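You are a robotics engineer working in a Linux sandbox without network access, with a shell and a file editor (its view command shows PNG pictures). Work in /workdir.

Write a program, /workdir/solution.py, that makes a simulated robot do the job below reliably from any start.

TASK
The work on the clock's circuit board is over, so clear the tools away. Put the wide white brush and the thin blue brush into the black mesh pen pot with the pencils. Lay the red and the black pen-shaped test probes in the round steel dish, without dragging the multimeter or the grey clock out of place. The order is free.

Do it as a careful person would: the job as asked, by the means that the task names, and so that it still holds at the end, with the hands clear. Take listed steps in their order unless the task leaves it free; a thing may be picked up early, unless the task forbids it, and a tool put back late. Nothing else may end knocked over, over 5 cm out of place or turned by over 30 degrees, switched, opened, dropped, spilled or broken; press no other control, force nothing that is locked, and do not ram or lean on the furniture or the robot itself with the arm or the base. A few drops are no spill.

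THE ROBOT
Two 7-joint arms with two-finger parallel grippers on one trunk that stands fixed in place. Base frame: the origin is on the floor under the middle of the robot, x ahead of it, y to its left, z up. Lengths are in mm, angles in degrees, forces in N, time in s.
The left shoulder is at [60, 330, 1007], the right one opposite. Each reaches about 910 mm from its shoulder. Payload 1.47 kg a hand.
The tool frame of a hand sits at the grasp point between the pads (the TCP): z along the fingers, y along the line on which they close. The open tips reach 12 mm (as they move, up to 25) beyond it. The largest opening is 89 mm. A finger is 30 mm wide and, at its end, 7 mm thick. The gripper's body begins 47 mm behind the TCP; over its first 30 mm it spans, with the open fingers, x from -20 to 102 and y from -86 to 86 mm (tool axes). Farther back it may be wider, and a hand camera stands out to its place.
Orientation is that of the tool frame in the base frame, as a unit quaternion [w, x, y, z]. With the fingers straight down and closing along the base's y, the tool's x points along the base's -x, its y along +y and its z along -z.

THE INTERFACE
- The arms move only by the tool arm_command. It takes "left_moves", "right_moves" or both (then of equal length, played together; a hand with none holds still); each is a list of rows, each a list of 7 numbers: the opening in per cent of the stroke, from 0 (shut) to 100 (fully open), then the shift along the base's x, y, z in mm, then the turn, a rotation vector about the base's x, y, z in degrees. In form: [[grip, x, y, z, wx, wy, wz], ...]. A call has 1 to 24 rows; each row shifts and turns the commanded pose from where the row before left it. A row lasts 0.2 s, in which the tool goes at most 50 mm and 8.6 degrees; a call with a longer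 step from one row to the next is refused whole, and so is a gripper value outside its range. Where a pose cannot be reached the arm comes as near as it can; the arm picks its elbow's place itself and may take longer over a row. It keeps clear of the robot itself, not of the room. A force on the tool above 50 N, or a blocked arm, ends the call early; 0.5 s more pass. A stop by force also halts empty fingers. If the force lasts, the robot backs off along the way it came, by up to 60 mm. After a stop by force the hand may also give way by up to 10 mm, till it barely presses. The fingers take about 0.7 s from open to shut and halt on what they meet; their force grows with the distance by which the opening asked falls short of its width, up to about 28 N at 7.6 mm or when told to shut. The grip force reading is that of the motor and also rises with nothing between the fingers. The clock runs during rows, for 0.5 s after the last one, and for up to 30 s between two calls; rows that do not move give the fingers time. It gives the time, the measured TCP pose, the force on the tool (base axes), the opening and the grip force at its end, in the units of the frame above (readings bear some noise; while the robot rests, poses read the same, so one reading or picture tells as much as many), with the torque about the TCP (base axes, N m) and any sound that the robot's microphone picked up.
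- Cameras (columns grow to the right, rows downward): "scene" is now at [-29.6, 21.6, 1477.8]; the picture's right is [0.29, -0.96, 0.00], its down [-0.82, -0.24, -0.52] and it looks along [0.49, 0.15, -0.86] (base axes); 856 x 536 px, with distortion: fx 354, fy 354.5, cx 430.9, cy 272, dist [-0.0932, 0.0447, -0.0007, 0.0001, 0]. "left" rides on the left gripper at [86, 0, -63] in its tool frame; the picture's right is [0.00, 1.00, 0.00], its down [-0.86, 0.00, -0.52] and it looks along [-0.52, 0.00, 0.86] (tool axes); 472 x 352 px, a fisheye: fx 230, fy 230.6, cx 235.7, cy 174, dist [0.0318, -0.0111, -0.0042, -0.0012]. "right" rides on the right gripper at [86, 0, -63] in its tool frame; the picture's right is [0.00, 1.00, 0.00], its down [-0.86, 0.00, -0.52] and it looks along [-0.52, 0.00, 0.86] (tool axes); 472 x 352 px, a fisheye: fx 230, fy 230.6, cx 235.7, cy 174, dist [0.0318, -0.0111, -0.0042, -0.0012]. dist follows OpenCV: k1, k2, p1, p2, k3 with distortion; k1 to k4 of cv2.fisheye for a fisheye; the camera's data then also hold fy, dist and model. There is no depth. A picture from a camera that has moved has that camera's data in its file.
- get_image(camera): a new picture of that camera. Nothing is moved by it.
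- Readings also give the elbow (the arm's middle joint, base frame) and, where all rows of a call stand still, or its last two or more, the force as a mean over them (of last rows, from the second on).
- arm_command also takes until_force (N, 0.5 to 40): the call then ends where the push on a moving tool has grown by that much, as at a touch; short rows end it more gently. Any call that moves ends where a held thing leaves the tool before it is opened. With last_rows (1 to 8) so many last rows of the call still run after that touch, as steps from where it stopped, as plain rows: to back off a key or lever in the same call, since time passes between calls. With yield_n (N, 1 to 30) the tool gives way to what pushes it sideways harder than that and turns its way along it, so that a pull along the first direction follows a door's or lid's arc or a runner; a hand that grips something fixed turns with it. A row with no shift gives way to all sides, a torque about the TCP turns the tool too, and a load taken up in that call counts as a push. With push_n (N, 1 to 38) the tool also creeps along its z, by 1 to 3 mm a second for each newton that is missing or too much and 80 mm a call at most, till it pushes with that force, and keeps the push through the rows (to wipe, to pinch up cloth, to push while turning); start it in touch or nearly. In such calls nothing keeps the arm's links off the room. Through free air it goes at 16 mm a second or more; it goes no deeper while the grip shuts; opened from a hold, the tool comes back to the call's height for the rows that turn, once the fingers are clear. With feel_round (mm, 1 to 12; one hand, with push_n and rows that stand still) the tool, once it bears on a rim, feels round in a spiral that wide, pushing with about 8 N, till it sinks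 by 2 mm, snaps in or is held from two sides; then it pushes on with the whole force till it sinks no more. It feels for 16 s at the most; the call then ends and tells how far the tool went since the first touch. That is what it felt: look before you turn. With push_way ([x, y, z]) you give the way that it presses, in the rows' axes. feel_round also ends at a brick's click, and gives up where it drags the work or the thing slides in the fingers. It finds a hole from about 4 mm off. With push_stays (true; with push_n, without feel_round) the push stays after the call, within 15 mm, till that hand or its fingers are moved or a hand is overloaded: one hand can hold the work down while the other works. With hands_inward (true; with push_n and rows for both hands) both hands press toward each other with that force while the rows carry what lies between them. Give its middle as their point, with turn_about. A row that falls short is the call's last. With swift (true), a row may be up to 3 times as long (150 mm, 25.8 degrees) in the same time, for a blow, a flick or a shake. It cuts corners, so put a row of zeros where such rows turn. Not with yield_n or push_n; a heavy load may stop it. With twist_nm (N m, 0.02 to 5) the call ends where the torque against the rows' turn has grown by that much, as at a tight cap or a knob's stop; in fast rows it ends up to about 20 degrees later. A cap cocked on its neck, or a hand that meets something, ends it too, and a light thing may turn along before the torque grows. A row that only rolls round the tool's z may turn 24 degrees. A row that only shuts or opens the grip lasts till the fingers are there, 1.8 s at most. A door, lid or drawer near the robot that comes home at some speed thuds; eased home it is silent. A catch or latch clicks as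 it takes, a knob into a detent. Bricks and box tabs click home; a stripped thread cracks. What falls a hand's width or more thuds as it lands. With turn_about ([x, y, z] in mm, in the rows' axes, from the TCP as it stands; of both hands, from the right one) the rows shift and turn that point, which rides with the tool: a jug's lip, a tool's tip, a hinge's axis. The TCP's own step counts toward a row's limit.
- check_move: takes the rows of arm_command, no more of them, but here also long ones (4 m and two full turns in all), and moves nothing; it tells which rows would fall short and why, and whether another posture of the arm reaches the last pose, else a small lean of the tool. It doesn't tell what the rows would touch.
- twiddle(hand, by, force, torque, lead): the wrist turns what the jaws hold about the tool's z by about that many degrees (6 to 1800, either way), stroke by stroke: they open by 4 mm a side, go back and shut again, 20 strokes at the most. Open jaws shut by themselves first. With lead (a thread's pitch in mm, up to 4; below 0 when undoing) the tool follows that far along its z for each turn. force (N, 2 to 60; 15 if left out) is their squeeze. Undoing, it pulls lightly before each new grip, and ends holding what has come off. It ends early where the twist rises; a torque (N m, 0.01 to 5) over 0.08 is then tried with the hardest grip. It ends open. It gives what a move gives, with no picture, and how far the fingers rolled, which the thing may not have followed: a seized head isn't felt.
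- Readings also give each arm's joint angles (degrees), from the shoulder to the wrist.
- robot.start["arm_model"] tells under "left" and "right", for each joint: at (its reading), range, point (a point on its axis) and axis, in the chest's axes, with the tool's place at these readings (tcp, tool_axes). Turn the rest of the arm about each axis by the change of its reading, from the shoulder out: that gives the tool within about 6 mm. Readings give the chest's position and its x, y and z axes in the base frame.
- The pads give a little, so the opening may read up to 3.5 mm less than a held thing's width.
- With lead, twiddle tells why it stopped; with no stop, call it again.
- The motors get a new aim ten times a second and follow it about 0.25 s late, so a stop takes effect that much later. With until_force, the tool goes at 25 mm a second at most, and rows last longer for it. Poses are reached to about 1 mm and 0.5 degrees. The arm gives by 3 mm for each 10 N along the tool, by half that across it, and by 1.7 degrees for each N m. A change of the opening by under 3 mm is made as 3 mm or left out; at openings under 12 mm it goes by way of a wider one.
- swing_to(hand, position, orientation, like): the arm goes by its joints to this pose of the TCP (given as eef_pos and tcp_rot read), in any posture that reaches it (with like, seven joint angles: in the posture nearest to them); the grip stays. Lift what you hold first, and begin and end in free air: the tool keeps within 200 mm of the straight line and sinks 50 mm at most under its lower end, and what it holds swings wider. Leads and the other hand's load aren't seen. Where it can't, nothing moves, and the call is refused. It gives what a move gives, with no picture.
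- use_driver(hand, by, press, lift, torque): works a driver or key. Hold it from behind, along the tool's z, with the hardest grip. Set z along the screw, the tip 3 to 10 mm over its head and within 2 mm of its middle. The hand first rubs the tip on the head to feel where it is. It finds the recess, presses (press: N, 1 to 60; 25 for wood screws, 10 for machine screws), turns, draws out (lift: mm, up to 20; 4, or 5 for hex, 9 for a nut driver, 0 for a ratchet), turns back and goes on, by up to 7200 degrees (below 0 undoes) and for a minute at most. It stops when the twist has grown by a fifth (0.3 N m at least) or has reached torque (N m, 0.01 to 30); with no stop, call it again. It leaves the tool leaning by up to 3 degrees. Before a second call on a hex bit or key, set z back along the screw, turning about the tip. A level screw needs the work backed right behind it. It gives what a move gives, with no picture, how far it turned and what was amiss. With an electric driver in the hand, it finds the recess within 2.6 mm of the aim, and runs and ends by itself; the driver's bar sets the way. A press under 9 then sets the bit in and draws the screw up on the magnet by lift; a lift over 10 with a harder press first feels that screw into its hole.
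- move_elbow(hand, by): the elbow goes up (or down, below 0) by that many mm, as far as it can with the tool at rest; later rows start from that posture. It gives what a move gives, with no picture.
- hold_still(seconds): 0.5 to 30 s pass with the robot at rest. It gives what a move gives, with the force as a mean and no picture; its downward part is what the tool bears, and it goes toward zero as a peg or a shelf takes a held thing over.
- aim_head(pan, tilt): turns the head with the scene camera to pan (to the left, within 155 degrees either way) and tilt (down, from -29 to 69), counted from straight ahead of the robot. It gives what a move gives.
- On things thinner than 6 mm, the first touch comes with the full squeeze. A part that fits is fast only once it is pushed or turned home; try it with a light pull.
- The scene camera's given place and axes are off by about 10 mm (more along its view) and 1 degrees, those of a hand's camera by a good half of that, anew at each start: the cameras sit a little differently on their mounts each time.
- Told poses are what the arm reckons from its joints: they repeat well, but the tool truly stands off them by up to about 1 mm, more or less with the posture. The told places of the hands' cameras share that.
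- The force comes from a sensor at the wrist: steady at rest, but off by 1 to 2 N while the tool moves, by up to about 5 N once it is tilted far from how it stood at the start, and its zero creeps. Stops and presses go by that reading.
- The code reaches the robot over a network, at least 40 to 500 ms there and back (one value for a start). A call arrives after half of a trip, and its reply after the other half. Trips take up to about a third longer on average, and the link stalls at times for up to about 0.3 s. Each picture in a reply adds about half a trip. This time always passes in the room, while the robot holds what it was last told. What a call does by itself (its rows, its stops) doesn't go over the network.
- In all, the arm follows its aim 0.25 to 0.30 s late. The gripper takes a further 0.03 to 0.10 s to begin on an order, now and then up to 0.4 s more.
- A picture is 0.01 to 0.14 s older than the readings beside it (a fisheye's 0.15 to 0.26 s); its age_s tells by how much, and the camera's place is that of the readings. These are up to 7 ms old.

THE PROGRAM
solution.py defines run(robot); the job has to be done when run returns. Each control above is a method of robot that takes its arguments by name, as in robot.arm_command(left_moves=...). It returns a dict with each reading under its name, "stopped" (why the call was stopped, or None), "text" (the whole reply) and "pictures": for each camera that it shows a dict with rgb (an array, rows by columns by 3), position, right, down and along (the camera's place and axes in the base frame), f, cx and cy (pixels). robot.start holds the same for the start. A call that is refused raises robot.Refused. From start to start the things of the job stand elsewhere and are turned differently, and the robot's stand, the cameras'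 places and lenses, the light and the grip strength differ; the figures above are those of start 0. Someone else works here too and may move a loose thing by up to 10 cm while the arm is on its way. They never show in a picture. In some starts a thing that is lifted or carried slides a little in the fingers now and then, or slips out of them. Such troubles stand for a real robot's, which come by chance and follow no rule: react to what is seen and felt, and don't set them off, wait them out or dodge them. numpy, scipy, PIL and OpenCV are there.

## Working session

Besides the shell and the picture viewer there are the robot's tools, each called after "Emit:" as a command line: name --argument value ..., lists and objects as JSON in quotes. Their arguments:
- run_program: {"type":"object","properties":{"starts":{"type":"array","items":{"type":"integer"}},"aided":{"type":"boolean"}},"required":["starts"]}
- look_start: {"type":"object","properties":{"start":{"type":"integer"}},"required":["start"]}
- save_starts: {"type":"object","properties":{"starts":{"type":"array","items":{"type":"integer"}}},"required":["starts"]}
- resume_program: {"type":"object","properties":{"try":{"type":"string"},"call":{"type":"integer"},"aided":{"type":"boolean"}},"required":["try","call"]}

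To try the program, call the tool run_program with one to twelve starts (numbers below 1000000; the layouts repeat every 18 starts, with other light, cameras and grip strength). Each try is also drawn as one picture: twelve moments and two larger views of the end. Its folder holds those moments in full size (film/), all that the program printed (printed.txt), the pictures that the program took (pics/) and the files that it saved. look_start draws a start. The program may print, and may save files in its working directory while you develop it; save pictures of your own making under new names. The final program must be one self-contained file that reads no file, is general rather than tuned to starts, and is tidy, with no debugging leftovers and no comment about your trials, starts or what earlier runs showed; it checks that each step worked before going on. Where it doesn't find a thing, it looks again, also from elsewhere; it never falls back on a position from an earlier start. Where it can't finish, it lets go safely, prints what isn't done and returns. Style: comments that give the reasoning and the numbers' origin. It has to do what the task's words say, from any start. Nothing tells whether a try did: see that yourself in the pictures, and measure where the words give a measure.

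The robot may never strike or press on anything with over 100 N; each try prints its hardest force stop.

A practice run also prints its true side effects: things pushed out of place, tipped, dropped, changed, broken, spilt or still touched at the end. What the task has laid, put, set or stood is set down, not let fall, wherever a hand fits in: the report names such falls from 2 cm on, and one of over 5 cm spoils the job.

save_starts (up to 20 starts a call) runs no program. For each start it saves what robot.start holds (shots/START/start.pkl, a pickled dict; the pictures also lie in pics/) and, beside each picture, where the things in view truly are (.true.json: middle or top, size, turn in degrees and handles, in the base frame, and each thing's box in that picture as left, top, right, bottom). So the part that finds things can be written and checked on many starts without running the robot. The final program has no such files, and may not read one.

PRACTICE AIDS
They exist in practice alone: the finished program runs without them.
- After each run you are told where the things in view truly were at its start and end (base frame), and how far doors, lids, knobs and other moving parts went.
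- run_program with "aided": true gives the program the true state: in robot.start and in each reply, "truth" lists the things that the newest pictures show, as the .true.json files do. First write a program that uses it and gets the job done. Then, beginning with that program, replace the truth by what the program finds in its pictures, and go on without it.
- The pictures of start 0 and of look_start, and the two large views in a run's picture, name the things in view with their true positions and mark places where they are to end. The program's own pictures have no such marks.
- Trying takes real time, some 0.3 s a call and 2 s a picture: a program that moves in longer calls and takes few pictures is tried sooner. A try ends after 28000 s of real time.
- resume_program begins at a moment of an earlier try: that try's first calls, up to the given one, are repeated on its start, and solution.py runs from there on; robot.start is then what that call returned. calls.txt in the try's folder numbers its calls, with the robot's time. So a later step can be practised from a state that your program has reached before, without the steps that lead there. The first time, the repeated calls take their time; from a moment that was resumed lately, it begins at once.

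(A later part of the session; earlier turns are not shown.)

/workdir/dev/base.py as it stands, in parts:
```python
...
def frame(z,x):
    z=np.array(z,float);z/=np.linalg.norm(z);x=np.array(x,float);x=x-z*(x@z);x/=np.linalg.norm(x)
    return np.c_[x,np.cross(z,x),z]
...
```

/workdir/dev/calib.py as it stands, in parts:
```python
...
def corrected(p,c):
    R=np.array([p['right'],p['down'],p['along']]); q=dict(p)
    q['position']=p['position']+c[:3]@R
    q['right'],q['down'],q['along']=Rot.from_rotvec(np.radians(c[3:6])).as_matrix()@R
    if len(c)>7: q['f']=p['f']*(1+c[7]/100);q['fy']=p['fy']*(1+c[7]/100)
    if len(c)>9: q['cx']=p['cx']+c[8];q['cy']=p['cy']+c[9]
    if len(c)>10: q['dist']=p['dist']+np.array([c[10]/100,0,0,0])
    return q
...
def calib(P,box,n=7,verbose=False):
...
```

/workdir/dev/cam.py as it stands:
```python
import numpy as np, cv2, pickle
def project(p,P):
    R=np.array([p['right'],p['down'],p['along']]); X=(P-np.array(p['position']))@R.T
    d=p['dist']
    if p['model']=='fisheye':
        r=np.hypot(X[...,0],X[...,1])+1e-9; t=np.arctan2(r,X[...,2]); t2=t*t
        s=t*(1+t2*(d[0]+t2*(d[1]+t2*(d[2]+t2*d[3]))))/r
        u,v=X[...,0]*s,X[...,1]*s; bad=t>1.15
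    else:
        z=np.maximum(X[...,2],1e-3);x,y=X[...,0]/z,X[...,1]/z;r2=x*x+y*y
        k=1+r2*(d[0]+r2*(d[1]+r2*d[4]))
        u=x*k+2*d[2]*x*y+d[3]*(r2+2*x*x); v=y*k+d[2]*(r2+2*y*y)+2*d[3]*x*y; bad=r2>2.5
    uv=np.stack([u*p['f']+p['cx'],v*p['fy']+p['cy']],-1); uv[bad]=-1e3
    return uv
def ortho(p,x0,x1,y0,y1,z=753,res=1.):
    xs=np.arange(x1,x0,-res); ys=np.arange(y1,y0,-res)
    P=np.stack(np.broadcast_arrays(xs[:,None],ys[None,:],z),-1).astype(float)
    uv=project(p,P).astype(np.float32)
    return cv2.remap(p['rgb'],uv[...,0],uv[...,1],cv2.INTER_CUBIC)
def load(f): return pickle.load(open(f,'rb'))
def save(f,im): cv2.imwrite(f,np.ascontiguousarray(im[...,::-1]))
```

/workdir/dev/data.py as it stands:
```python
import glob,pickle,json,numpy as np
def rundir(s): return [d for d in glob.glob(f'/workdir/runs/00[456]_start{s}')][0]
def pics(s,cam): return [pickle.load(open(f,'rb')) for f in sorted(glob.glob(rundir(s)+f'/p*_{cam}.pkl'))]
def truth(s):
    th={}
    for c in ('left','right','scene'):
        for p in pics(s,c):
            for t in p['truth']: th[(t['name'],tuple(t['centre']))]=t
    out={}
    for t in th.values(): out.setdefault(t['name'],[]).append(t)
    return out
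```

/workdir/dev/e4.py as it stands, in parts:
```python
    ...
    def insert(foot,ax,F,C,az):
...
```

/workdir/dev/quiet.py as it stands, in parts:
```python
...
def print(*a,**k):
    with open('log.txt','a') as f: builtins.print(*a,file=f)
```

```bash
cd /workdir && cat > dev/bk.py <<'E'
import numpy as np
from scipy.spatial.transform import Rotation as Rot
class Chain:
    def __init__(self, start, side):
        m = start["arm_model"][side]
        chest = np.array(start["chest position"])
        self.at, self.limits = np.array(m["at"]), np.array(m["range"])
        self.points = np.array(m["point"]) + chest
        self.axes = np.array(m["axis"]) / np.linalg.norm(m["axis"], axis=1)[:, None]
        self.tcp = np.array(m["tcp"]) + chest
        self.tool = Rot.from_matrix(np.array(m["tool_axes"]).T).as_matrix()
        self.K=np.cross(np.eye(3),self.axes[:,None,:])
    def forward(self, q):
        R = np.tile(np.eye(3), (len(q), 1, 1)); t = np.zeros((len(q), 3)); P, A = [], []
        ang=np.radians(q-self.at); s,c=np.sin(ang),np.cos(ang)
        for i in range(7):
            P.append(R @ self.points[i] + t); A.append(R @ self.axes[i])
            K=self.K[i]; R = R @ (np.eye(3)+s[:,i,None,None]*K+(1-c[:,i,None,None])*(K@K))
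            t = P[-1] - R @ self.points[i]
        return R @ self.tcp + t, R @ self.tool, np.stack(P, 1), np.stack(A, 1)
    def inverse(self, p, R, q, swivel=0, steps=30):
        q=np.array(np.broadcast_to(q,(len(p),7)),float)
        for _ in range(steps):
            p0,R0,P,A=self.forward(q)
            e=np.c_[(p-p0)/300,Rot.from_matrix(R@R0.transpose(0,2,1)).as_rotvec(),np.radians(swivel-q[:,2])]
            J=np.concatenate([np.cross(A,p0[:,None]-P)/300,A,np.broadcast_to(np.eye(7)[2,:,None],(len(q),7,1))],2)
            d=np.degrees(np.linalg.solve(J@J.transpose(0,2,1)+1e-3*np.eye(7),J@e[...,None])[...,0])
            q+=d*np.minimum(1,25/(np.abs(d).max(1,keepdims=True)+1e-9))
        return q,np.abs(e).max(1)<3e-3
    def margin(self,q): return np.minimum(q-self.limits[:,0],self.limits[:,1]-q).min(-1)
E
python - <<'E'
import sys,pickle,time; sys.path.insert(0,'dev')
from bk import *; from base import *
np.set_printoptions(suppress=True,precision=0,linewidth=200)
st=pickle.load(open('shots/0/start.pkl','rb'))
for pot in ((456,-245),(535,-195),(582,-79),(675,-200)):
  print('POT',pot)
  for h in ('left','right'):
    A=Chain(st,h)
    for pitch in (0,15):
      az=np.arange(-120,121,15); R=np.array([frame([np.cos(np.radians(a))*np.cos(np.radians(pitch)),np.sin(np.radians(a))*np.cos(np.radians(pitch)),-np.sin(np.radians(pitch))],[0,0,1]) for a in az])
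      p=np.array([*pot,890])-R[:,:,2]*(22-np.sin(np.radians(pitch))*100)
      out=[]
      for j5,j6 in((0,-60),(90,50),(-90,50)):
        d=p-R[:,:,2]*247-A.points[0]; j1=np.degrees(np.arctan2(d[:,1],d[:,0]))*A.axes[0][2]
        q0=np.zeros((len(p),7)); q0[:,0]=j1;q0[:,1]=20;q0[:,3]=110;q0[:,4]=j5;q0[:,5]=j6
        q,ok=A.inverse(p,R,q0); q=(q+180)%360-180; out.append(np.where(ok[:,None],q,np.nan))
      print(h,pitch)
      for i,a in enumerate(az):
        qs=[]
        for o in out:
            if not np.isnan(o[i,0]) and A.margin(o[i])>5 and not any(np.abs(o[i]-x).max()<3 for x in qs): qs.append(o[i])
        if qs and a%30==0: print('   ',a,*[str(x.astype(int)) for x in qs])
E
```

```text
POT (456, -245)
left 0
    -120 [  33   57    0   76   92   87 -133]
    -90 [ 35  65   0  84 -58 -73  25] [  40   38    0  108  125   69 -153]
    -60 [ 52  56   0 109  -8 -75   1]
    -30 [ 71  60   0  96  43 -73 -15] [  67   35    0  113 -138   65  160]
    0 [  76   49    0   89 -100   81  139]
left 15
    -120 [  37   50    0   78   82   74 -126]
    -90 [ 36  58   0  84 -69 -56  36] [  45   35    0  102  116   49 -142]
    -60 [ 52  46   0 112  -9 -53   3]
    -30 [ 71  52   0  97  51 -54 -23] [  62   33    0  105 -130   42  149]
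    0 [ 71  44   0  88 -91  66 130]
    30 [ 75  80   0  25 -70  99 110]
right 0
    -120 [ 34  61   0  66 -38 135 150]
    -90 [ 44  43   0 100 -51 114 152]
    -60 [ 51  26   0 129 -69  98 158]
    -30 [ 52  11   0 156 -96  88 168]
    60 [ -29   14    0  151   90   89 -166]
    90 [ -26   29    0  124   65  101 -156]
    120 [ -18   46    0   94   49  118 -151]
right 15
    -120 [ 31  44   0  84 -32 119 154]
    -90 [ 40  30   0 110 -48 101 150]
    -60 [ 47  44   0 116 111 -81 -18] [ 44  14   0 135 -69  84 151]
    -30 [ 50  33   0 148  79 -75   1] [  40   -1    0  157 -101   68  155]
    0 [  21  -13    0  169 -153   52  169]
    30 [ -9  31   0 165 -38 -88 -10] [  -1  -12    0  168  141   55 -164]
    60 [-26  34   0 142 -87 -74   2] [ -18    1    0  153   94   71 -154]
    90 [ -21   46    0  109 -115  -84   21] [ -20   17    0  131   65   87 -150]
    120 [ -14   33    0  105   45  104 -150]
POT (535, -195)
left 0
    -120 [  25   67    0   58   87   93 -125]
    -90 [ 26  74   0  63 -69 -72  38] [  30   43    0  100  115   72 -147]
    -60 [ 39  57   0 104 -21 -73   6] [  42   33    0  116  159   61 -169]
    -30 [ 59  59   0 101  31 -73  -9] [  56   34    0  114 -150   62  165]
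    0 [ 70  85   0  39  78 -74 -53] [  66   46    0   95 -108   75  143]
    30 [ 70  77   0  39 -84  99 118]
left 15
    -120 [  29   59    0   63   76   82 -121]
    -90 [ 27  67   0  62 -84 -59  51] [  35   39    0   96  106   54 -136]
    -60 [ 39  48   0 106 -25 -52  10] [  45   33    0  104  154   34 -162]
    -30 [ 59  50   0 102  36 -52 -16] [  52   33    0  104 -143   37  155]
    0 [ 68  79   0  36  94 -64 -67] [ 61  42   0  92 -99  59 133]
    30 [ 66  66   0  50 -73  89 118]
right 0
    -90 [ 43  58   0  72 -58 121 140]
    -60 [ 48  37   0 110 -74  99 149]
    -30 [ 48  51   0 123  78 -88  -4] [  47   21    0  139 -102   85  161]
    60 [-16  50   0 125 -76 -89   3] [ -15   20    0  141  104   85 -162]
    90 [ -16   36    0  112   75   98 -150]
    120 [ -12   57    0   74   58  119 -140]
right 15
    -120 [ 32  73   0  34 -40 137 139] [ 33  88   0   7 -50 146 127]
    -90 [ 39  45   0  85 -51 107 142]
    -60 [ 43  56   0  87 109 -85 -35] [ 42  27   0 116 -71  85 144]
    -30 [ 46  40   0 126  80 -72 -13] [  38   12    0  139 -102   66  151]
    0 [ 30  32   0 151  30 -78   1] [  24    2    0  151 -149   51  166]
    30 [  2  32   0 151 -27 -78  -1] [   8    2    0  151  152   51 -167]
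    60 [-14  39   0 128 -77 -72  12] [  -6   11    0  140  104   65 -152]
    90 [ -12   55    0   89 -108  -84   33] [ -10   26    0  118   72   84 -144]
    120 [  -8   44    0   87   52  105 -142]
POT (582, -79)
left 0
    -120 [  13   69    0   54   80  103 -125]
    -90 [ 13  76   0  59 -80 -80  43] [  16   42    0  101  103   80 -145]
    -60 [ 23  56   0 109 -37 -78   8] [  26   29    0  123  143   68 -164]
    -30 [ 43  53   0 117  14 -80  -2]
    0 [ 60  63   0  90  62 -77 -23] [  56   35    0  114 -120   73  154]
    30 [ 62  54   0  81 -88  91 135]
left 15
    -120 [  17   58    0   63   70   92 -124]
    -90 [ 15  68   0  61 -92 -68  52] [  21   37    0  100   95   64 -136]
    -60 [ 23  46   0 111 -42 -57  15] [  31   27    0  114  138   43 -154]
    -30 [ 43  43   0 119  15 -58  -4] [  40   26    0  115 -163   37  169]
    0 [ 58  55   0  90  72 -60 -33] [  50   31    0  109 -113   53  143]
    30 [ 57  46   0  84 -80  78 130]
right 0
    -60 [ 53  55   0  78 -73 106 136]
    -30 [ 53  64   0  87  84 -86 -28] [ 52  34   0 115 -96  86 150]
    0 [ 45  50   0 125  45 -87  -2] [  42   21    0  138 -135   75  166]
    60 [  1  53   0 117 -58 -85   7] [   4   24    0  133  122   77 -161]
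    90 [  -2   39    0  106   88   91 -146]
    120 [   0   64    0   62   70  114 -131]
right 15
    -60 [ 48  45   0  86 -66  93 134]
    -30 [ 51  55   0  90  91 -73 -35] [ 46  27   0 116 -92  69 142]
    0 [ 44  39   0 128  47 -66  -9] [  35   16    0  132 -133   51  157]
    30 [ 22  36   0 138  -8 -69   0]
    60 [  2  42   0 119 -62 -66  15] [  11   18    0  129  119   55 -151]
    90 [   0   62    0   74 -100  -78   44] [   3   31    0  109   83   75 -139]
    120 [   3   52    0   74   61  101 -133]
POT (675, -200)
left 0
    -90 [  25   66    0   58  105   69 -128]
    -60 [ 29  75   0  62 -38 -55  24] [  34   50    0   85  146   51 -157]
    -30 [ 47  71   0  73  21 -56 -11] [  44   48    0   88 -160   48  166]
    0 [  54   59    0   70 -115   63  136]
left 15
    -90 [  29   65    0   53   90   57 -115]
    -60 [ 28  70   0  58 -57 -36  42] [  38   52    0   72  130   28 -139]
    -30 [ 48  64   0  73  30 -36 -20] [  41   52    0   71 -148   21  153]
    0 [ 49  58   0  64 -99  48 121]
right 0
    -60 [ 37  51   0  85 -84  95 137]
    -30 [ 36  61   0  95  67 -80 -21] [  32   33    0  118 -114   77  154]
    0 [ 20  51   0 123  21 -85  -1]
    30 [ -1  52   0 120 -31 -83   3] [   1   24    0  132  149   70 -168]
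    60 [-13  65   0  84 -75 -81  28] [ -10   36    0  113  106   80 -150]
    90 [ -13   57    0   75   80  100 -134]
right 15
    -60 [ 32  43   0  89 -77  81 132]
    -30 [ 34  52   0  96  75 -64 -31] [  26   28    0  115 -108   58  144]
    0 [ 20  40   0 125  22 -62  -5] [  15   21    0  123 -156   41  166]
    30 [ -1  41   0 122 -34 -61   8] [   6   22    0  123  145   44 -160]
    60 [-11  57   0  86 -84 -67  38] [  -4   30    0  111  101   62 -141]
    90 [  -9   48    0   81   72   87 -131]
```

```bash
cd /workdir && cat > dev/t4.py <<'E'
import sys; sys.path.insert(0,'/workdir/dev')
from calib import *
np.set_printoptions(suppress=True,precision=2,linewidth=220)
C=pickle.load(open('dev/calib.pkl','rb'))
def samp(views,P):
    out=[]
    for p in views:
        uv=project(p,P); ok=(uv[:,1]<205)&(uv[:,1]>3)&(uv[:,0]>23)&(uv[:,0]<448)
        if ok.sum()>len(P)*.5:
            im=cv2.GaussianBlur(p['rgb'].astype(np.float32),(0,0),.7)
            v=im[uv[ok,1].round().astype(int),uv[ok,0].round().astype(int)]; out.append(v)
    return out
def desc(vs,ref=None):
    m=[np.median(np.c_[np.log((v[:,0]+2)/(v[:,1]+2)),np.log((v[:,2]+2)/(v[:,1]+2)),v[:,1]],0) for v in vs]
    if not m: return None
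    m=np.array(m); 
    if ref is not None: m[:,:2]-=ref[:2]
    return m
def line(t,a,b,tilt=0):
    y=np.radians(t['yaw']); d=np.array([np.cos(y)*np.cos(tilt),np.sin(y)*np.cos(tilt),np.sin(tilt)])
    return np.array(t['centre'])+np.linspace(a,b,30)[:,None]*d
for s in (0,3,5,6,7,8,9,10,11,12,14,15,16,17):
    T=truth(s); L=[corrected(p,C[s,'left']) for p in pics(s,'left')];R=[corrected(p,C[s,'right']) for p in pics(s,'right')]
    fb=T['flat brush'][0]; sh=np.array(fb['centre'])-[629,106,774]
    g=lambda x0,x1,y0,y1:np.stack(np.meshgrid(np.arange(x0,x1,4.),np.arange(y0,y1,4.),[753.]),-1).reshape(-1,3)+sh*[1,1,0]
    ml=desc(samp(L,g(670,840,430,590))+samp(L,g(460,580,0,200))); mr=desc(samp(R,g(460,700,-290,-50)))
    l,r=np.median(ml,0),np.median(mr,0)
    pr=sorted(T['test probe'],key=lambda t:t['centre'][0])
    f=lambda m:str(np.median(m,0)) if m is not None else '-'
    print(s,'matL',l,ml.std(0),'matR',r,mr.std(0))
    print('    red',f(desc(samp(L,line(pr[0],-35,35)),l)),'blk',f(desc(samp(L,line(pr[1],-35,35)),l)),'blue',f(desc(samp(R,line(T['fine brush'][0],-60,40)),r)),'white',f(desc(samp(R,line(fb,-55,25,-.2)),r)),'yel',f(desc(samp(R,line(fb,-82,-68,-.2)),r)),'bris',f(desc(samp(R,line(fb,60,85,-.2)),r)))
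E
python dev/t4.py
```

```text
0 matL [-0.07  0.09 58.37] [0.   0.01 2.13] matR [-0.02  0.07 52.08] [ 0.    0.   14.11]
    red [ 1.16 -0.09 71.87] blk [ 0.06 -0.11 50.97] blue [-0.3   0.52 68.86] white [  0.07  -0.19 218.97] yel [  0.12  -1.1  221.83] bris [  0.18  -0.58 121.49]
3 matL [-0.09  0.19 46.83] [0.01 0.01 3.93] matR [-0.1   0.19 46.88] [0.   0.01 1.88]
    red [ 1.22 -0.11 52.98] blk [ 0.07 -0.11 37.85] blue [ -0.22   0.41 109.54] white [  0.08  -0.2  200.33] yel [  0.18  -0.97 206.58] bris [ 0.2  -0.58 88.46]
5 matL [-0.15  0.18 41.44] [0.   0.   3.03] matR [-0.09  0.11 37.69] [0.   0.   2.34]
    red [ 1.36 -0.1  43.96] blk [ 0.07 -0.13 53.14] blue [-0.19  0.43 67.74] white [  0.09  -0.2  163.81] yel [  0.25  -1.37 160.41] bris [ 0.2  -0.6  63.01]
6 matL [-0.08  0.14 58.38] [0.02 0.01 5.15] matR [-0.05  0.13 50.84] [0.   0.   1.51]
    red [ 1.07 -0.11 74.04] blk [ 0.06 -0.11 70.28] blue [-0.21  0.4  99.8 ] white [  0.07  -0.19 193.8 ] yel [  0.2   -1.28 187.7 ] bris [ 0.2  -0.61 74.87]
7 matL [-0.11  0.14 51.71] [0.02 0.01 7.77] matR [-0.12  0.16 41.63] [0.  0.  2.1]
    red [ 1.14 -0.09 78.71] blk [ 0.07 -0.11 77.48] blue [-0.27  0.48 83.69] white [  0.09  -0.2  179.73] yel [  0.25  -1.56 167.89] bris [ 0.21 -0.6  88.68]
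8 matL [-0.05  0.11 52.18] [ 0.    0.   10.46] matR [-0.03  0.1  50.01] [0.   0.   8.34]
    red [ 1.07 -0.1  83.58] blk [ 0.05 -0.11 68.72] blue [-0.24  0.41 99.55] white [  0.07  -0.19 188.82] yel [  0.2   -1.29 193.  ] bris [  0.18  -0.58 115.68]
9 matL [-0.11  0.15 45.61] [0.   0.   3.88] matR [-0.07  0.12 45.08] [0.   0.   3.36]
    red [ 1.26 -0.11 57.68] blk [ 0.08 -0.12 42.71] blue [-0.29  0.49 75.23] white [  0.08  -0.19 185.18] yel [  0.23  -1.37 184.76] bris [ 0.19 -0.61 95.93]
10 matL [-0.07  0.1  86.71] [0.   0.01 5.65] matR [-0.05  0.09 53.91] [0.   0.   3.89]
    red [  0.96  -0.09 100.16] blk [ 0.06 -0.1  67.79] blue [ -0.2    0.38 131.61] white [  0.07  -0.18 221.35] yel [  0.15  -1.08 217.26] bris [ 0.19 -0.59 90.46]
11 matL [-0.07  0.15 55.86] [ 0.01  0.01 10.  ] matR [-0.03  0.12 53.74] [0.   0.   3.32]
    red [ 1.03 -0.1  75.34] blk [ 0.06 -0.1  65.68] blue [ -0.21   0.37 125.66] white [  0.07  -0.19 215.21] yel [  0.13  -0.94 221.19] bris [  0.19  -0.6  106.38]
12 matL [-0.1   0.13 48.25] [0.   0.   7.74] matR [-0.07  0.12 46.56] [0.   0.   3.66]
    red [ 1.18 -0.1  69.69] blk [ 0.07 -0.11 56.36] blue [-0.22  0.43 97.56] white [  0.08  -0.19 208.55] yel [  0.21  -1.27 210.26] bris [ 0.19 -0.59 91.89]
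14 matL [-0.1   0.17 42.87] [0.01 0.01 9.05] matR [-0.06  0.15 52.92] [0.   0.   2.89]
    red [ 1.05 -0.12 71.83] blk [ 0.05 -0.1  34.31] blue [ -0.26   0.44 105.5 ] white [  0.07  -0.2  208.65] yel [  0.17  -1.23 198.08] bris [ 0.2  -0.62 90.49]
15 matL [ 0.1  -0.   42.01] [0.01 0.02 4.3 ] matR [-0.06  0.11 43.45] [0.   0.   0.78]
    red [ 1.2  -0.06 53.1 ] blk [ 0.05 -0.1  43.71] blue [-0.23  0.45 91.73] white [  0.08  -0.21 183.28] yel [  0.22  -1.46 171.3 ] bris [ 0.19 -0.59 86.23]
16 matL [-0.04  0.08 50.23] [0.  0.  4.3] matR [-0.04  0.11 54.9 ] [0.   0.   2.28]
    red [ 1.38 -0.09 47.48] blk [ 0.07 -0.11 42.99] blue [ -0.25   0.44 114.46] white [  0.08  -0.19 203.59] yel [  0.19  -1.37 198.41] bris [  0.19  -0.6  109.97]
17 matL [-0.14  0.11 50.91] [0.02 0.02 8.18] matR [-0.1   0.13 53.82] [0.   0.   2.16]
    red [ 1.51 -0.09 44.87] blk [ 0.08 -0.11 33.01] blue [ -0.24   0.44 107.5 ] white [  0.08  -0.19 200.47] yel [  0.2   -1.22 196.96] bris [  0.19  -0.59 103.13]
```

```bash
cd /workdir && cat > dev/t5.py <<'E'
import sys; sys.path.insert(0,'/workdir/dev')
from calib import *
np.set_printoptions(suppress=True,precision=2,linewidth=220)
C=pickle.load(open('dev/calib.pkl','rb'))
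def gains(views,z):
    g=np.stack(np.meshgrid(np.arange(480,820,3.),np.arange(-280,600,3.),[z]),-1).reshape(-1,3); out=[]
    for p in views:
        uv=project(p,g); ok=(uv[:,1]<205)&(uv[:,1]>3)&(uv[:,0]>40)&(uv[:,0]<432)
        im=cv2.GaussianBlur(p['rgb'].astype(np.float32),(0,0),1.5)
        out.append(im[uv[ok,1].round().astype(int),uv[ok,0].round().astype(int)])
    v=np.vstack(out); v=v[v[:,1]<np.percentile(v[:,1],60)]
    c=np.log((v[:,[0,2]]+1)/(v[:,1:2]+1)); b=c[:,1]-c[:,0]
    m=np.median(c[b>np.percentile(b,55)],0)
    for _ in range(5): m=c[np.linalg.norm(c-m,axis=1)<.05].mean(0)
    return np.exp([-.08-m[0],0,.19-m[1]]).astype(np.float32),m
ims=[]
for s in (3,10,15,17):
    L=[corrected(p,C[s,'left']) for p in pics(s,'left')]
    g,m=gains(L,753); print(s,m)
    row=[]
    for p in (L[3],):
        im=p['rgb']*g
        Lm=im.mean(2); b=im[...,2]-(im[...,0]+im[...,1])/2
        L0=cv2.GaussianBlur(cv2.morphologyEx(cv2.GaussianBlur(Lm,(0,0),.7),cv2.MORPH_OPEN,np.ones((7,7))),(0,0),1)
        k=cv2.GaussianBlur(b,(0,0),1.2)/(L0+3)
        k2=cv2.GaussianBlur(b,(0,0),1.2)/(cv2.GaussianBlur(Lm,(0,0),1.2)+3)
        row=[np.clip(255*(im/255)**.6,0,255).astype(np.uint8)]+[np.dstack([np.clip(x*700+20,0,255).astype(np.uint8)]*3) for x in (k,k2)]
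    ims.append(np.hstack(row)[:260])
save('v/a.png',cv2.resize(np.vstack(ims),None,fx=1.3,fy=1.3,interpolation=cv2.INTER_CUBIC))
E
python dev/t5.py
```

```text
3 [-0.08  0.19]
10 [-0.07  0.11]
15 [0.11 0.01]
17 [-0.13  0.1 ]
```

View /workdir/v/a.png

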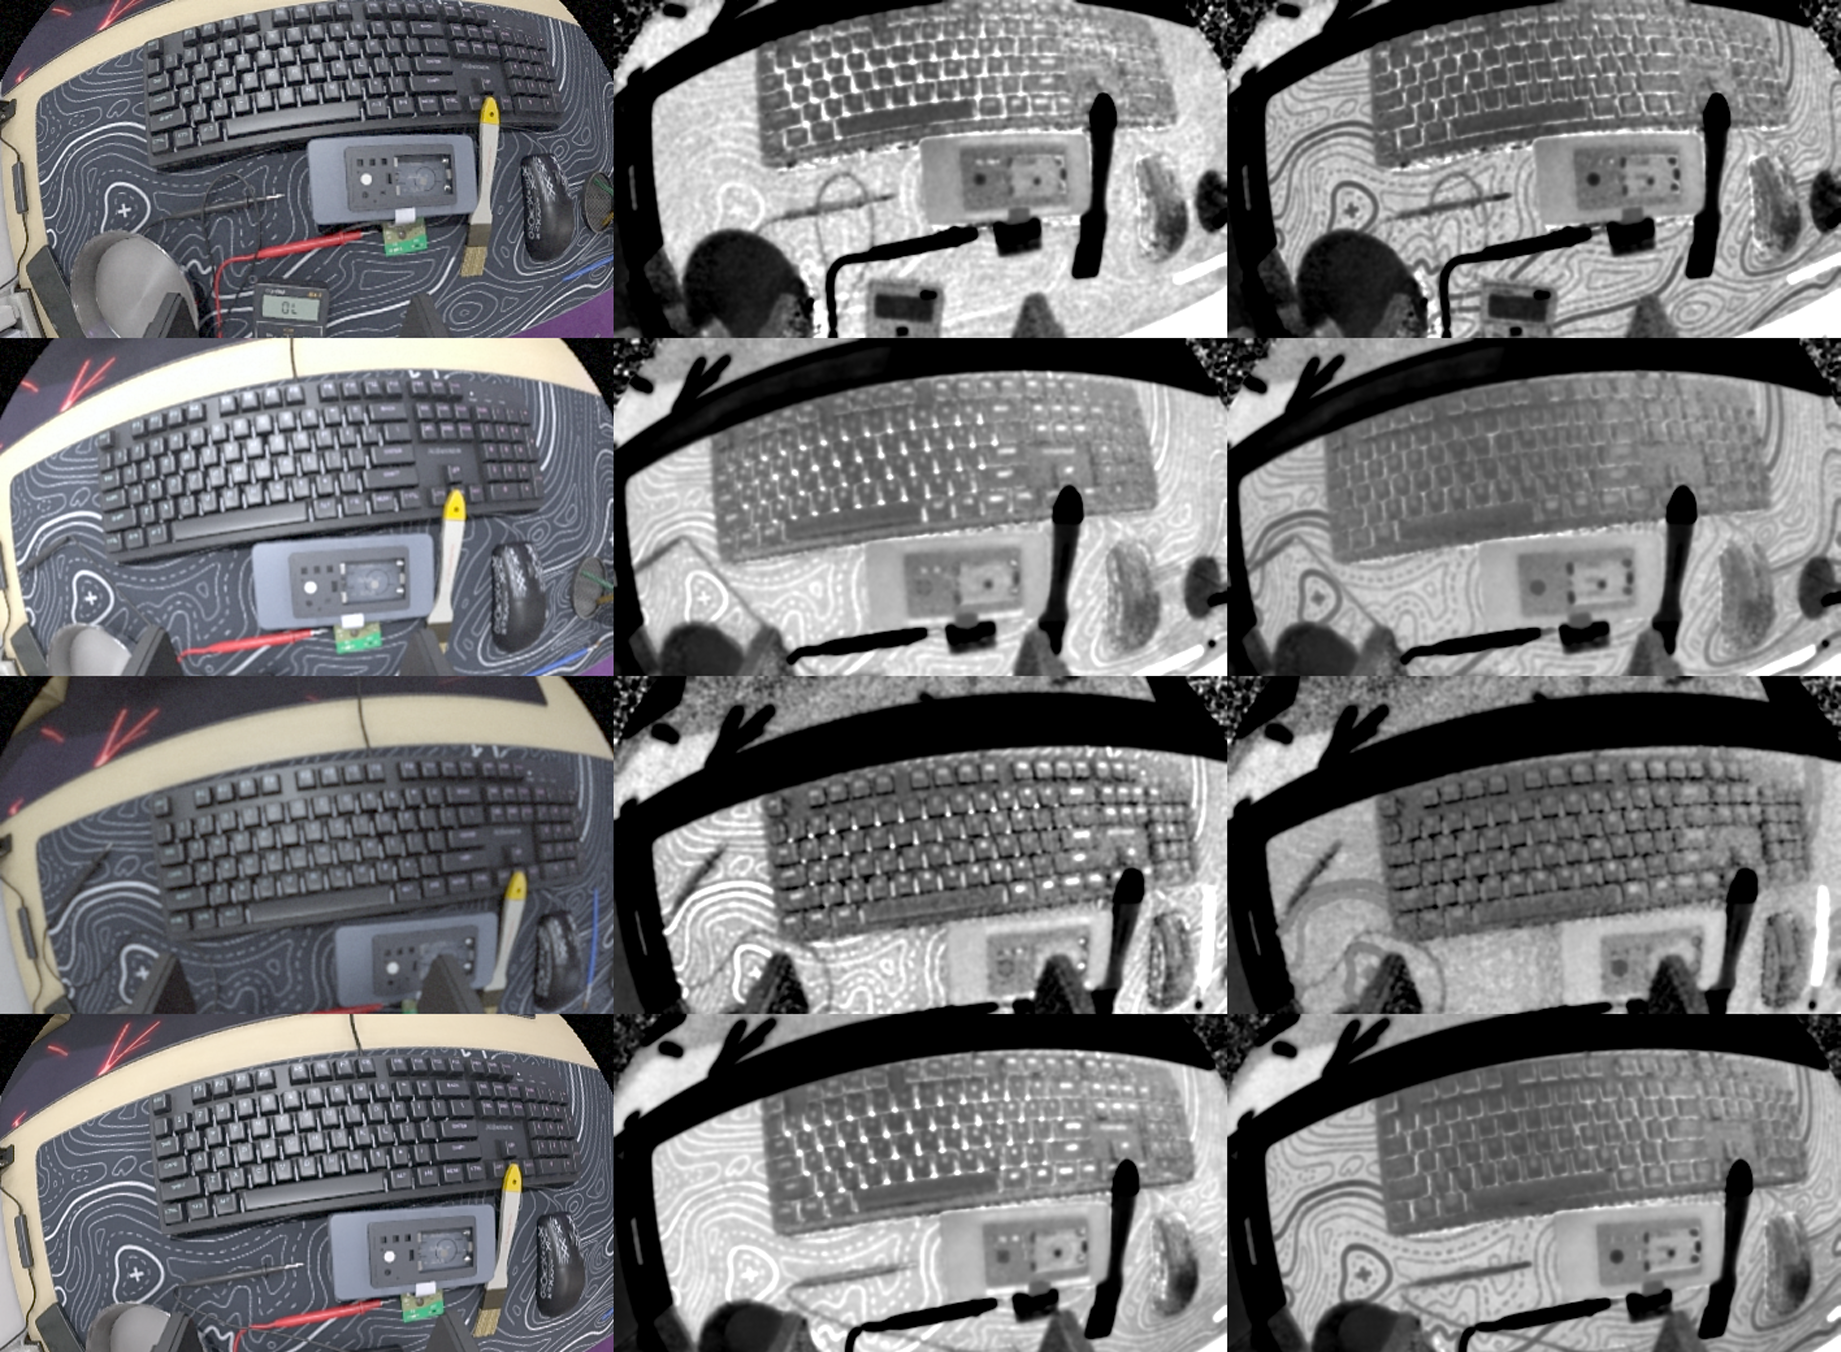

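```bash
cd /workdir && mkdir -p src
cat > src/a_head.py <<'E'
"""Clear the tools away: both brushes into the pen pot, both test probes into the steel dish.

The hand cameras survey the desk and calibrate themselves on the pattern of its mat. Each tool is
then found, gripped, checked in the hand, set down by touch and looked at again; whatever is not
where it belongs afterwards is taken up anew. Lengths are in mm, angles in degrees, forces in N.
"""
from dataclasses import dataclass
from itertools import combinations, product

import cv2
import numpy as np
from scipy.optimize import least_squares
from scipy.spatial.transform import Rotation

UP = np.array([0.0, 0.0, 1.0])
CAMERA_AT = np.array([86.0, 0.0, -63.0])    # in the tool frame, from the robot's description

# The two containers, measured in the pictures; heights count from the mat.
POT_RADIUS, POT_HEIGHT, POT_FLOOR = 40.0, 96.0, 4.0
DISH_RADIUS, DISH_HEIGHT, DISH_FLOOR_RADIUS, DISH_FLOOR = 75.5, 41.0, 56.0, 14.0
CLUTTER_HEIGHT = 44.0                       # clock, mouse, meter and keyboard are all lower


@dataclass(frozen=True)
class Shape:
    """A long thin thing. Places along it count from its middle toward its tip or bristles."""
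    name: str
    half_length: float
    half_width: float
    half_height: float
    parts: tuple        # (from, to, half width, colour), the main part first
    gaps: tuple         # (from, to, colour): that colour must have ended here
    least: float        # the score from which it counts as seen


# Sizes as measured in the pictures.
RED_PROBE = Shape("red probe", 56, 6.5, 5.5,
                  ((-40, 39, 5, "red"), (-52, -40, 3.5, "red"), (-70, -56, 1.8, "red")),
                  ((42, 60, "red"),), 0.35)
BLACK_PROBE = Shape("black probe", 56, 6.5, 5.5,
                    ((-40, 39, 5, "black"), (-52, -40, 3.5, "black"), (-70, -56, 1.8, "black"),
                     (42, 55, 1, "glint")), ((58, 72, "black"),), 0.25)
BLUE_BRUSH = Shape("blue brush", 84, 3.5, 3, ((-83, 45, 2.6, "blue"), (73, 83, 2.5, "yellow")),
                   ((-100, -86, "blue"), (48, 62, "blue")), 0.25)
WHITE_BRUSH = Shape("white brush", 89, 13.5, 4,
                    ((-63, -15, 9, "white"), (-15, 20, 7, "white"), (20, 32, 12, "white"),
                     (-85, -66, 7, "yellow"), (57, 88, 13, "yellow")),
                    ((-101, -90, "yellow"), (-63, -52, "yellow"), (91, 101, "yellow")), 0.3)
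PENCILS = (Shape("yellow pencil", 76, 4, 4, ((-70, 70, 3.5, "yellow"),), (), 0.2),
           Shape("green pencil", 76, 4, 4, ((-70, 60, 3.5, "green"),), (), 0.2))


@dataclass
class Stick:
    """Where such a thing is: its middle and the unit vector toward its tip."""
    shape: Shape
    centre: np.ndarray
    axis: np.ndarray
    score: float = 0.0

    def at(self, along):
        return self.centre + np.multiply.outer(along, self.axis)

    def line(self, step=4.0):
        half = self.shape.half_length
        return self.at(np.linspace(-half, half, int(2 * half / step) + 1))

    def distance(self, points):
        half = self.shape.half_length
        return norm(points - self.at(np.clip((points - self.centre) @ self.axis, -half, half)))

    def apart(self, other):
        """How far the ends of the two lie from each other, at the worse end."""
        return norm(self.line()[[0, -1]] - other.line()[[0, -1]]).max()


def norm(v):
    return np.linalg.norm(v, axis=-1)


def unit(v):
    return v / (norm(v)[..., None] + 1e-9)


def heading(degrees):
    a = np.radians(degrees)
    return np.stack([np.cos(a), np.sin(a), np.zeros_like(a)], -1)


def turn(axis, degrees):
    return Rotation.from_rotvec(np.multiply.outer(degrees, axis), degrees=True).as_matrix()


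def frame(z, x):
    """The orientation with this z axis whose x axis is nearest to the given one."""
    z = unit(z)
    y = unit(np.cross(z, x))
    return np.stack([np.cross(y, z), y, z], -1)


def grid(xs, ys, z):
    return np.stack(np.broadcast_arrays(xs[:, None], ys[None, :], z), -1).astype(float)


def ramp(value, low, high):
    return np.clip((value - low) / (high - low), 0, 1)


def blur(image, sigma):
    return cv2.GaussianBlur(image, (0, 0), sigma)


def mean_seen(values, axis, unseen=0.0):
    """The mean over what is in view (not NaN), or the given value where nothing is."""
    count = np.isfinite(values).sum(axis)
    return np.where(count > 0, np.nansum(values, axis) / np.maximum(count, 1), unseen)


def tip_reach(gap):
    """How far the finger tips stand out beyond the TCP; measured by touching the desk."""
    return float(np.interp(gap, [0, 12, 25, 40, 60, 89], [24.3, 24.8, 25, 24, 21, 12]))


def hand_boxes(gap):
    """The hand as boxes (low corner, high corner) in the tool frame, from side views of it."""
    half, tip = gap / 2, tip_reach(gap)
    finger = [(half, half + 8, tip - 10, tip), (half, half + 13, tip - 43, tip - 10),
              (half, half + 26, tip - 52, tip - 43), (half, half + 39, tip - 61, tip - 52),
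              (0, min(half + 52, 88), -58, tip - 61)]
    boxes = [((-15, min(s * a, s * b), low), (15, max(s * a, s * b), high))
             for a, b, low, high in finger for s in (1, -1)]
    boxes += [((-22, -55, -78), (38, 55, -47)), ((-42, -55, -250), (42, 55, -78)),
              ((38, -18, -104), (110, 18, -50))]
    return np.array(boxes, float)


E
cat > src/b_view.py <<'E'
# ---------------------------------------------------------------------------------- pictures

class View:
    """One picture of a hand camera, with a map per colour of how well each pixel fits it."""

    def __init__(self, picture, tcp, tool, gap):
        self.picture, self.tcp, self.tool, self.gap = picture, tcp, tool, gap
        self.rgb = picture["rgb"].astype(np.float32)
        self.maps = {}
        self.remount(np.zeros(6))

    def remount(self, mount):
        """Correct the told place of the camera by a shift and a turn in its own axes."""
        told = np.array([self.picture[k] for k in ("right", "down", "along")])
        self.position = self.picture["position"] + mount[:3] @ told
        self.axes = Rotation.from_rotvec(mount[3:6], degrees=True).as_matrix() @ told

    def project(self, points):
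        p = self.picture
        x = ((points - self.position) @ self.axes.T).astype(np.float32)
        r = np.hypot(x[..., 0], x[..., 1]) + 1e-6
        angle = np.minimum(np.arctan2(r, x[..., 2]), 1.6)
        scale = angle * np.polyval(np.float32([*p["dist"][3::-1], 1]), angle * angle) / r
        return x[..., :2] * scale[..., None] * np.float32([p["f"], p["fy"]]) + np.float32([p["cx"], p["cy"]])

    def on_plane(self, pixels, z):
        p = self.picture
        lens = np.array([[p["f"], 0, p["cx"]], [0, p["fy"], p["cy"]], [0, 0, 1]])
        xy = cv2.fisheye.undistortPoints(pixels.reshape(-1, 1, 2).astype(float), lens, np.array(p["dist"], float))
        rays = np.c_[xy[:, 0], np.ones(len(xy))] @ self.axes
        return self.position + rays * ((z - self.position[2]) / rays[:, 2:])

    def usable(self):
        """1 where the picture shows the room, NaN on the own hand and on the lens's dim rim."""
        rows, columns = self.rgb.shape[:2]
        hidden = np.zeros((rows, columns), np.uint8)
        steps = np.array(list(product(np.linspace(0, 1, 4), repeat=3)))
        for low, high in hand_boxes(self.gap)[:-2]:
            pixels = self.project(self.tcp + (low + steps * (high - low)) @ self.tool.T)
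            cv2.fillConvexPoly(hidden, cv2.convexHull(pixels.astype(np.int32)), 1)
        hidden = cv2.dilate(hidden, np.ones((9, 9), np.uint8))
        v, u = np.ogrid[:rows, :columns]
        rim = np.hypot(u - self.picture["cx"], v - self.picture["cy"]) > 1.03 * self.picture["f"]
        return np.where((hidden > 0) | rim, np.nan, 1).astype(np.float32)

    def read(self, image, points):
        """The image's values where the points appear, NaN outside of it."""
        pixels = self.project(points).reshape(-1, 2)
        padded = np.resize(pixels, (len(pixels) // 1024 + 1, 1024, 2))
        values = cv2.remap(image, padded, None, cv2.INTER_LINEAR, borderValue=(np.nan,) * 4)
        return values.reshape(-1, *image.shape[2:])[:len(pixels)].reshape(points.shape[:-1] + image.shape[2:])

    def sample(self, colour, points):
        return self.read(self.maps[colour], points)

    def tones(self, gains):
        """Brightness, brightness without the mat's thin white lines, and excess of blue."""
        rgb = blur(self.rgb * gains, 0.9)
        light = rgb.mean(2)
        ground = blur(cv2.morphologyEx(light, cv2.MORPH_OPEN, np.ones((7, 7))), 1.0)
        return light, ground, rgb[..., 2] - rgb[..., :2].mean(2)

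    def classify(self, palette):
        """Colours are judged against the mat's, which takes out the light and the colour cast."""
        r, g, b = np.log(blur(self.rgb * palette.gains, 0.6) + 4).transpose(2, 0, 1)
        light, ground, blue = self.tones(palette.gains)
        usable = self.usable()
        # Black plastic is as dark as the mat, but has only half of its blue tinge: 0 on the mat
        # and on its lines, about 1 on the plastic, 2 on anything plain grey or white.
        dull = (palette.tinge(light, ground) - blue) / (0.11 * ground + 1)
        matlike = blur(self.read_mask(palette.spots) * np.float32(np.abs(dull) < 0.5), 0.1) > 0.5
        level = np.median(ground[matlike]) if matlike.sum() > 500 else palette.level
        maps = {"red": ramp(r - g, 0.3, 0.7) * ramp(r - b, 0.2, 0.5),
                "blue": ramp(b - r, 0.42, 0.75) * ramp(g - r, 0.0, 0.12),
                "yellow": ramp(g - b, 0.12, 0.35) * ramp(r - g, -0.05, 0.03) * ramp(r - g, 0.75, 0.55),
                "green": ramp(g - r, 0.12, 0.35) * ramp(g - b, -0.05, 0.05),
                "white": ramp(light / level, 1.8, 2.8) * ramp(np.abs(r - b - 0.02), 0.25, 0.12),
                "glint": ramp(light / (ground + 1), 1.1, 1.8),
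                "dull": np.clip(dull, -0.5, 1.5),
                "light": np.log(blur(self.rgb.mean(2), 0.6) + 10)}
        coloured = np.maximum.reduce([maps[c] for c in ("red", "yellow", "green")])
        maps["black"] = np.clip(dull, -0.5, 1.2) * (1 - coloured) * ramp(light / level, 2.8, 2.0)
        maps["mat"] = blur(ramp(np.abs(dull), 0.7, 0.3) * ramp(ground / level, 1.9, 1.5), 1.0)
        self.maps = {name: (image * usable).astype(np.float32) for name, image in maps.items()}

    def read_mask(self, points):
        """1 at the pixels where these points appear."""
        mask = np.zeros(self.rgb.shape[:2], np.float32)
        u, v = self.project(points).round().astype(int).T
        inside = (u >= 0) & (v >= 0) & (u < mask.shape[1]) & (v < mask.shape[0])
        mask[v[inside], u[inside]] = 1
        return mask


class Palette:
    """How the mat looks to one camera, learnt from the desk's middle, most of which it covers."""

    def __init__(self, views, spots):
        self.spots = spots
        seen = np.vstack([v.read(blur(v.rgb, 1.5) * v.usable()[..., None], spots) for v in views])
        seen = seen[np.isfinite(seen[:, 1])]
        dark = seen[seen[:, 1] < np.percentile(seen[:, 1], 60)]
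        chroma = np.log((dark[:, ::2] + 1) / (dark[:, 1:2] + 1))
        # Among the dark things the mat is the bluer cluster.
        blueness = chroma[:, 1] - chroma[:, 0]
        middle = np.median(chroma[blueness > np.percentile(blueness, 55)], 0)
        for _ in range(5):
            middle = chroma[norm(chroma - middle) < 0.05].mean(0)
        # With the mat's log(R/G) at -0.08 and its log(B/G) at 0.19, white things come out white.
        self.gains = np.exp([-0.08 - middle[0], 0, 0.19 - middle[1]]).astype(np.float32)
        tones = np.vstack([v.read(np.dstack(v.tones(self.gains)) * v.usable()[..., None], spots) for v in views])
        light, ground, blue = tones[np.isfinite(tones[:, 0])].T
        self.level = np.median(ground[np.abs(blue / (ground + 1) - 0.25) < 0.05])
        self.weights = np.array([0.24, 0.1, 0.0])
        for width in (0.07, 0.05, 0.05):
            mat = (np.abs(blue - self.tinge(light, ground)) < width * (ground + 5)) & (ground < 1.5 * self.level)
            terms = np.c_[ground, light - ground, np.ones_like(light)]
            self.weights = np.linalg.lstsq(terms[mat], blue[mat], rcond=None)[0]

    def tinge(self, light, ground):
        """The excess of blue that the mat would have at this brightness."""
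        a, b, c = self.weights.astype(np.float32)
        return a * ground + b * (light - ground) + c


def match_patches(views, plane, reach):
    """Pixel pairs that show the same bit of pattern, found on views laid flat onto the plane."""
    half, flat, pairs = 20, [], []
    for view in views:
        grey = view.read(np.log(view.rgb.mean(2) + 20) * view.usable(), plane)
        steep = norm(plane - view.position) < 1.6 * (view.position[2] - plane[0, 0, 2])
        good = (np.isfinite(grey) & steep).astype(np.uint8)
        grey = np.nan_to_num(grey, nan=np.nanmean(grey))
        good = cv2.erode(good, np.ones((2 * half + 1,) * 2, np.uint8), borderValue=0)
        good[:half + reach] = good[-half - reach - 1:] = good[:, :half + reach] = good[:, -half - reach - 1:] = 0
        flat.append((blur(grey, 0.8) - blur(grey, 4), good))
    for i, j in combinations(range(len(views)), 2):
        corners = cv2.goodFeaturesToTrack(flat[i][0], 80, 0.01, 18, mask=flat[i][1] & flat[j][1], blockSize=15)
        found = []
        for u, v in [] if corners is None else corners[:, 0].astype(int):
            wide = half + reach
            fit = cv2.matchTemplate(flat[j][0][v - wide:v + wide + 1, u - wide:u + wide + 1],
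                                    flat[i][0][v - half:v + half + 1, u - half:u + half + 1], cv2.TM_CCOEFF_NORMED)
            _, best, _, (du, dv) = cv2.minMaxLoc(fit)
            if best > 0.7 and 0 < min(du, dv) and max(du, dv) < 2 * reach:
                peak = [d - reach + (a - c) / (2 * (a - 2 * b + c) - 1e-9)
                        for d, (a, b, c) in ((dv, fit[dv - 1:dv + 2, du]), (du, fit[dv, du - 1:du + 2]))]
                found.append((plane[v, u], plane[v, u] + [*peak, 0]))
        if found:
            here, there = np.array(found).transpose(1, 0, 2)
            pairs.append((views[i], views[i].project(here), views[j], views[j].project(there)))
    return pairs


def calibrate(views, xs, ys, floor):
    """The camera's mount and the mat's height at which all views agree on the mat's pattern.

    Returns both, and the median disagreement that is left (infinite with too few matches).
    """
    def errors(x):
        for view in views:
            view.remount(x)
        apart = [(a.on_plane(pa, x[6]) - b.on_plane(pb, x[6]))[:, :2].ravel() for a, pa, b, pb in pairs]
        # The mount is off by some 5 mm and half a degree, as the description has it.
        return np.concatenate(apart + [x[:3] / 5, x[3:6] / 0.5])

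    x = np.r_[np.zeros(6), floor]
    for reach, noise in ((26, 1.5), (6, 0.6)):
        for view in views:
            view.remount(x)
        pairs = match_patches(views, grid(xs, ys, x[6]), reach)
        if sum(len(pair[1]) for pair in pairs) < 25:
            return np.zeros(6), floor, np.inf
        x = least_squares(errors, x, loss="cauchy", f_scale=noise).x
    return x[:6], x[6], np.median(norm(errors(x)[:-6].reshape(-1, 2)))


E
cat > dev/off.py <<'E'
import sys,glob,pickle,os,time; sys.path.insert(0,'/workdir/dev')
import data
for f in sorted(glob.glob('/workdir/src/[a-d]_*.py')): exec(compile(open(f).read(),f,'exec'))
np.set_printoptions(suppress=True,precision=2,linewidth=220)
def save(f,im): cv2.imwrite(f,np.ascontiguousarray(np.clip(np.nan_to_num(im),0,255).astype(np.uint8)[...,::-1]))
def mkview(p):
    st=p['state'];h=p['cam']; q=st[h+'_tcp_rot']
    return View(p,np.array(st[h+'_eef_pos']),Rotation.from_quat([*q[1:],q[0]]).as_matrix(),st[h+'_finger_gap'])
YS={'right':(-350,250),'left':(50,680)}
_c='/workdir/dev/cal2.pkl'; CAL=pickle.load(open(_c,'rb')) if os.path.exists(_c) else {}
def survey(s,h):
    V=[mkview(p) for p in data.pics(s,h)]
    if (s,h) not in CAL:
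        CAL[s,h]=calibrate(V,np.arange(380,920.),np.arange(*YS[h],1.),750); pickle.dump(CAL,open(_c,'wb'))
    m,z,e=CAL[s,h]
    for v in V: v.remount(m)
    pal=Palette(V,grid(np.arange(490,800,3.),np.arange(-260,580,3.),z).reshape(-1,3))
    for v in V: v.classify(pal)
    return V,z,pal
def tile(ims,cols):
    ims=list(ims)
    while len(ims)%cols: ims.append(ims[0]*0)
    return np.vstack([np.hstack(ims[i:i+cols]) for i in range(0,len(ims),cols)])
def g3(m,a=255,b=0): return np.dstack([np.nan_to_num(m*a+b,nan=90),np.nan_to_num(m*a+b),np.nan_to_num(m*a+b)])
E
cat > dev/t6.py <<'E'
from off import *
for s in range(18):
    for h in('left','right'):
        t=time.time(); V,z,pal=survey(s,h); print(s,h,CAL[s,h][0],round(z,1),round(CAL[s,h][2],2),pal.weights,pal.level,round(time.time()-t,1))
ims=[]
for s,h,i in((3,'left',4),(15,'left',3),(10,'right',0),(12,'right',2)):
    V,z,pal=survey(s,h); v=V[i]; m=v.maps
    ims+=[v.rgb*np.nan_to_num(v.usable(),nan=1.8)[...,None],np.dstack([m['red']+m['yellow']+m['white'],m['yellow']+m['green']+m['white'],m['blue']+m['white']])*255,g3(m['black'],150,60),g3(m['mat'])]
save('v/a.png',tile(ims,4))
E
python dev/t6.py
```

```text
0 left [-2.69  0.02  1.36 -0.02 -0.29 -0.15] 751.1 0.43 [ 0.26  0.07 -0.04] 52.548927 1.3
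0 right [0.99 4.86 8.56 0.21 0.02 0.12] 750.8 0.38 [0.23 0.08 1.78] 55.125256 1.1
1 left [-0.08 -2.39 -2.97  0.41 -0.44  0.58] 747.2 1.6 [ 0.28  0.06 -0.44] 37.0334 1.1
1 right [-2.69  4.82  1.77  0.   -0.4   0.25] 756.6 1.13 [0.23 0.05 1.6 ] 43.85771 1.1
2 left [-2.01  4.92  6.94 -0.3  -0.45 -0.11] 748.9 0.77 [ 0.29  0.05 -1.22] 46.367737 1.0
2 right [-2.1  -9.11 10.75  0.11 -0.37  0.59] 739.0 1.01 [0.22 0.06 1.79] 38.514412 1.0
3 left [ 4.61 -4.05 -7.72  0.13 -0.18  0.07] 750.5 0.59 [0.26 0.05 0.6 ] 39.411415 1.1
3 right [-2.77  0.17  2.73  0.05  0.16  0.35] 753.5 0.25 [0.21 0.03 2.77] 45.1175 1.0
4 left [ 3.95 -2.8  14.84 -0.49 -0.07 -0.18] 745.5 1.0 [0.26 0.06 0.3 ] 37.703987 1.1
4 right [ 5.85  0.12 -0.35  0.74  0.62  0.16] 751.7 1.32 [0.2  0.03 2.98] 49.576164 1.0
5 left [-1.17  0.97  0.21  0.36  0.3  -0.73] 747.4 0.55 [ 0.28  0.03 -0.13] 34.597313 1.0
5 right [ 1.84  3.78 -6.33 -0.15 -0.04  0.42] 753.8 0.76 [0.2  0.04 2.62] 37.209602 1.0
6 left [ 4.95 -3.39  9.33  0.22  0.04 -0.22] 753.4 0.55 [0.22 0.07 1.86] 49.388344 1.1
6 right [ 3.37  3.03 -2.98 -0.26  0.23 -0.22] 750.5 0.59 [0.15 0.04 4.85] 47.683544 1.0
7 left [ 5.2  -0.3  -7.23  0.23  0.69  0.18] 753.7 0.71 [0.26 0.05 0.16] 44.65677 1.0
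7 right [ 2.91  0.63 -5.23 -0.75  0.4  -0.32] 754.0 0.59 [0.22 0.03 2.21] 39.077827 1.1
8 left [ 1.62  5.37 -2.66  0.28 -0.28  0.57] 752.7 0.52 [ 0.28  0.07 -0.98] 47.22758 1.0
8 right [-4.24  5.32 -1.35 -0.01  0.61  0.27] 753.2 0.32 [0.2  0.05 3.02] 50.42832 1.0
9 left [-1.65  1.12  9.72 -0.19  0.38  0.15] 752.3 0.36 [ 0.28  0.06 -0.37] 42.717148 1.1
9 right [-9.9  -1.04  5.34 -0.15 -0.27 -0.34] 753.7 0.59 [0.17 0.05 3.97] 43.041393 1.1
10 left [ 6.63 -0.16 -2.8   0.31 -0.66  0.48] 755.1 0.45 [ 0.29  0.07 -2.  ] 69.90517 1.0
10 right [-3.47  0.75  4.81 -0.38 -0.26  0.17] 752.7 0.28 [0.25 0.07 0.88] 50.882027 1.1
11 left [  4.97   2.91 -14.89  -0.51   0.17  -0.53] 754.7 0.62 [0.24 0.06 1.11] 50.161385 1.0
11 right [-2.8   1.69 -2.95  0.07  0.06  0.19] 752.4 0.32 [0.19 0.06 3.42] 51.887577 1.0
12 left [ 1.83 -1.81 -2.61  0.25  0.19  0.09] 750.4 0.59 [ 0.27  0.05 -0.34] 42.27749 1.1
12 right [ 3.87  0.49 -6.89  0.05 -0.33  0.51] 754.1 0.44 [0.22 0.05 2.2 ] 46.54596 1.1
13 left [ 0.19  0.91 -6.12 -0.19  0.4   0.61] 760.2 0.65 [0.25 0.04 0.87] 38.17775 1.1
13 right [-2.27 -5.62  3.92  0.04 -0.19 -0.16] 751.1 1.37 [0.2  0.04 2.95] 45.257614 1.1
14 left [-3.54 -0.97  0.65  0.69  0.02 -0.48] 753.1 0.7 [ 0.28  0.06 -0.83] 39.876713 1.0
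14 right [ 7.19 -4.48  9.34 -0.02  0.21  0.22] 750.3 0.53 [0.2  0.05 3.17] 47.24742 1.0
15 left [ 1.66  3.88  3.35  0.44  0.01 -0.15] 751.9 0.68 [ 0.27  0.12 -0.95] 37.234985 1.0
15 right [ 2.68 -1.39 -5.77 -0.75  0.3  -0.45] 756.1 0.44 [0.19 0.06 3.17] 41.012146 1.2
16 left [-0.59 -1.75  5.78  0.16 -0.52  0.28] 753.1 0.53 [ 0.27  0.08 -0.35] 44.177734 1.4
16 right [ 1.84 -1.46 -8.39  0.12 -0.51  0.22] 750.7 0.33 [0.24 0.07 1.18] 49.50864 1.3
17 left [-3.19 -0.68 -4.17 -0.18 -0.22 -0.13] 758.9 0.65 [0.26 0.07 0.22] 45.721622 1.2
17 right [ 0.25  5.86 -7.54 -0.2   0.55 -0.88] 755.5 0.39 [0.18 0.05 4.07] 48.616367 1.3
```

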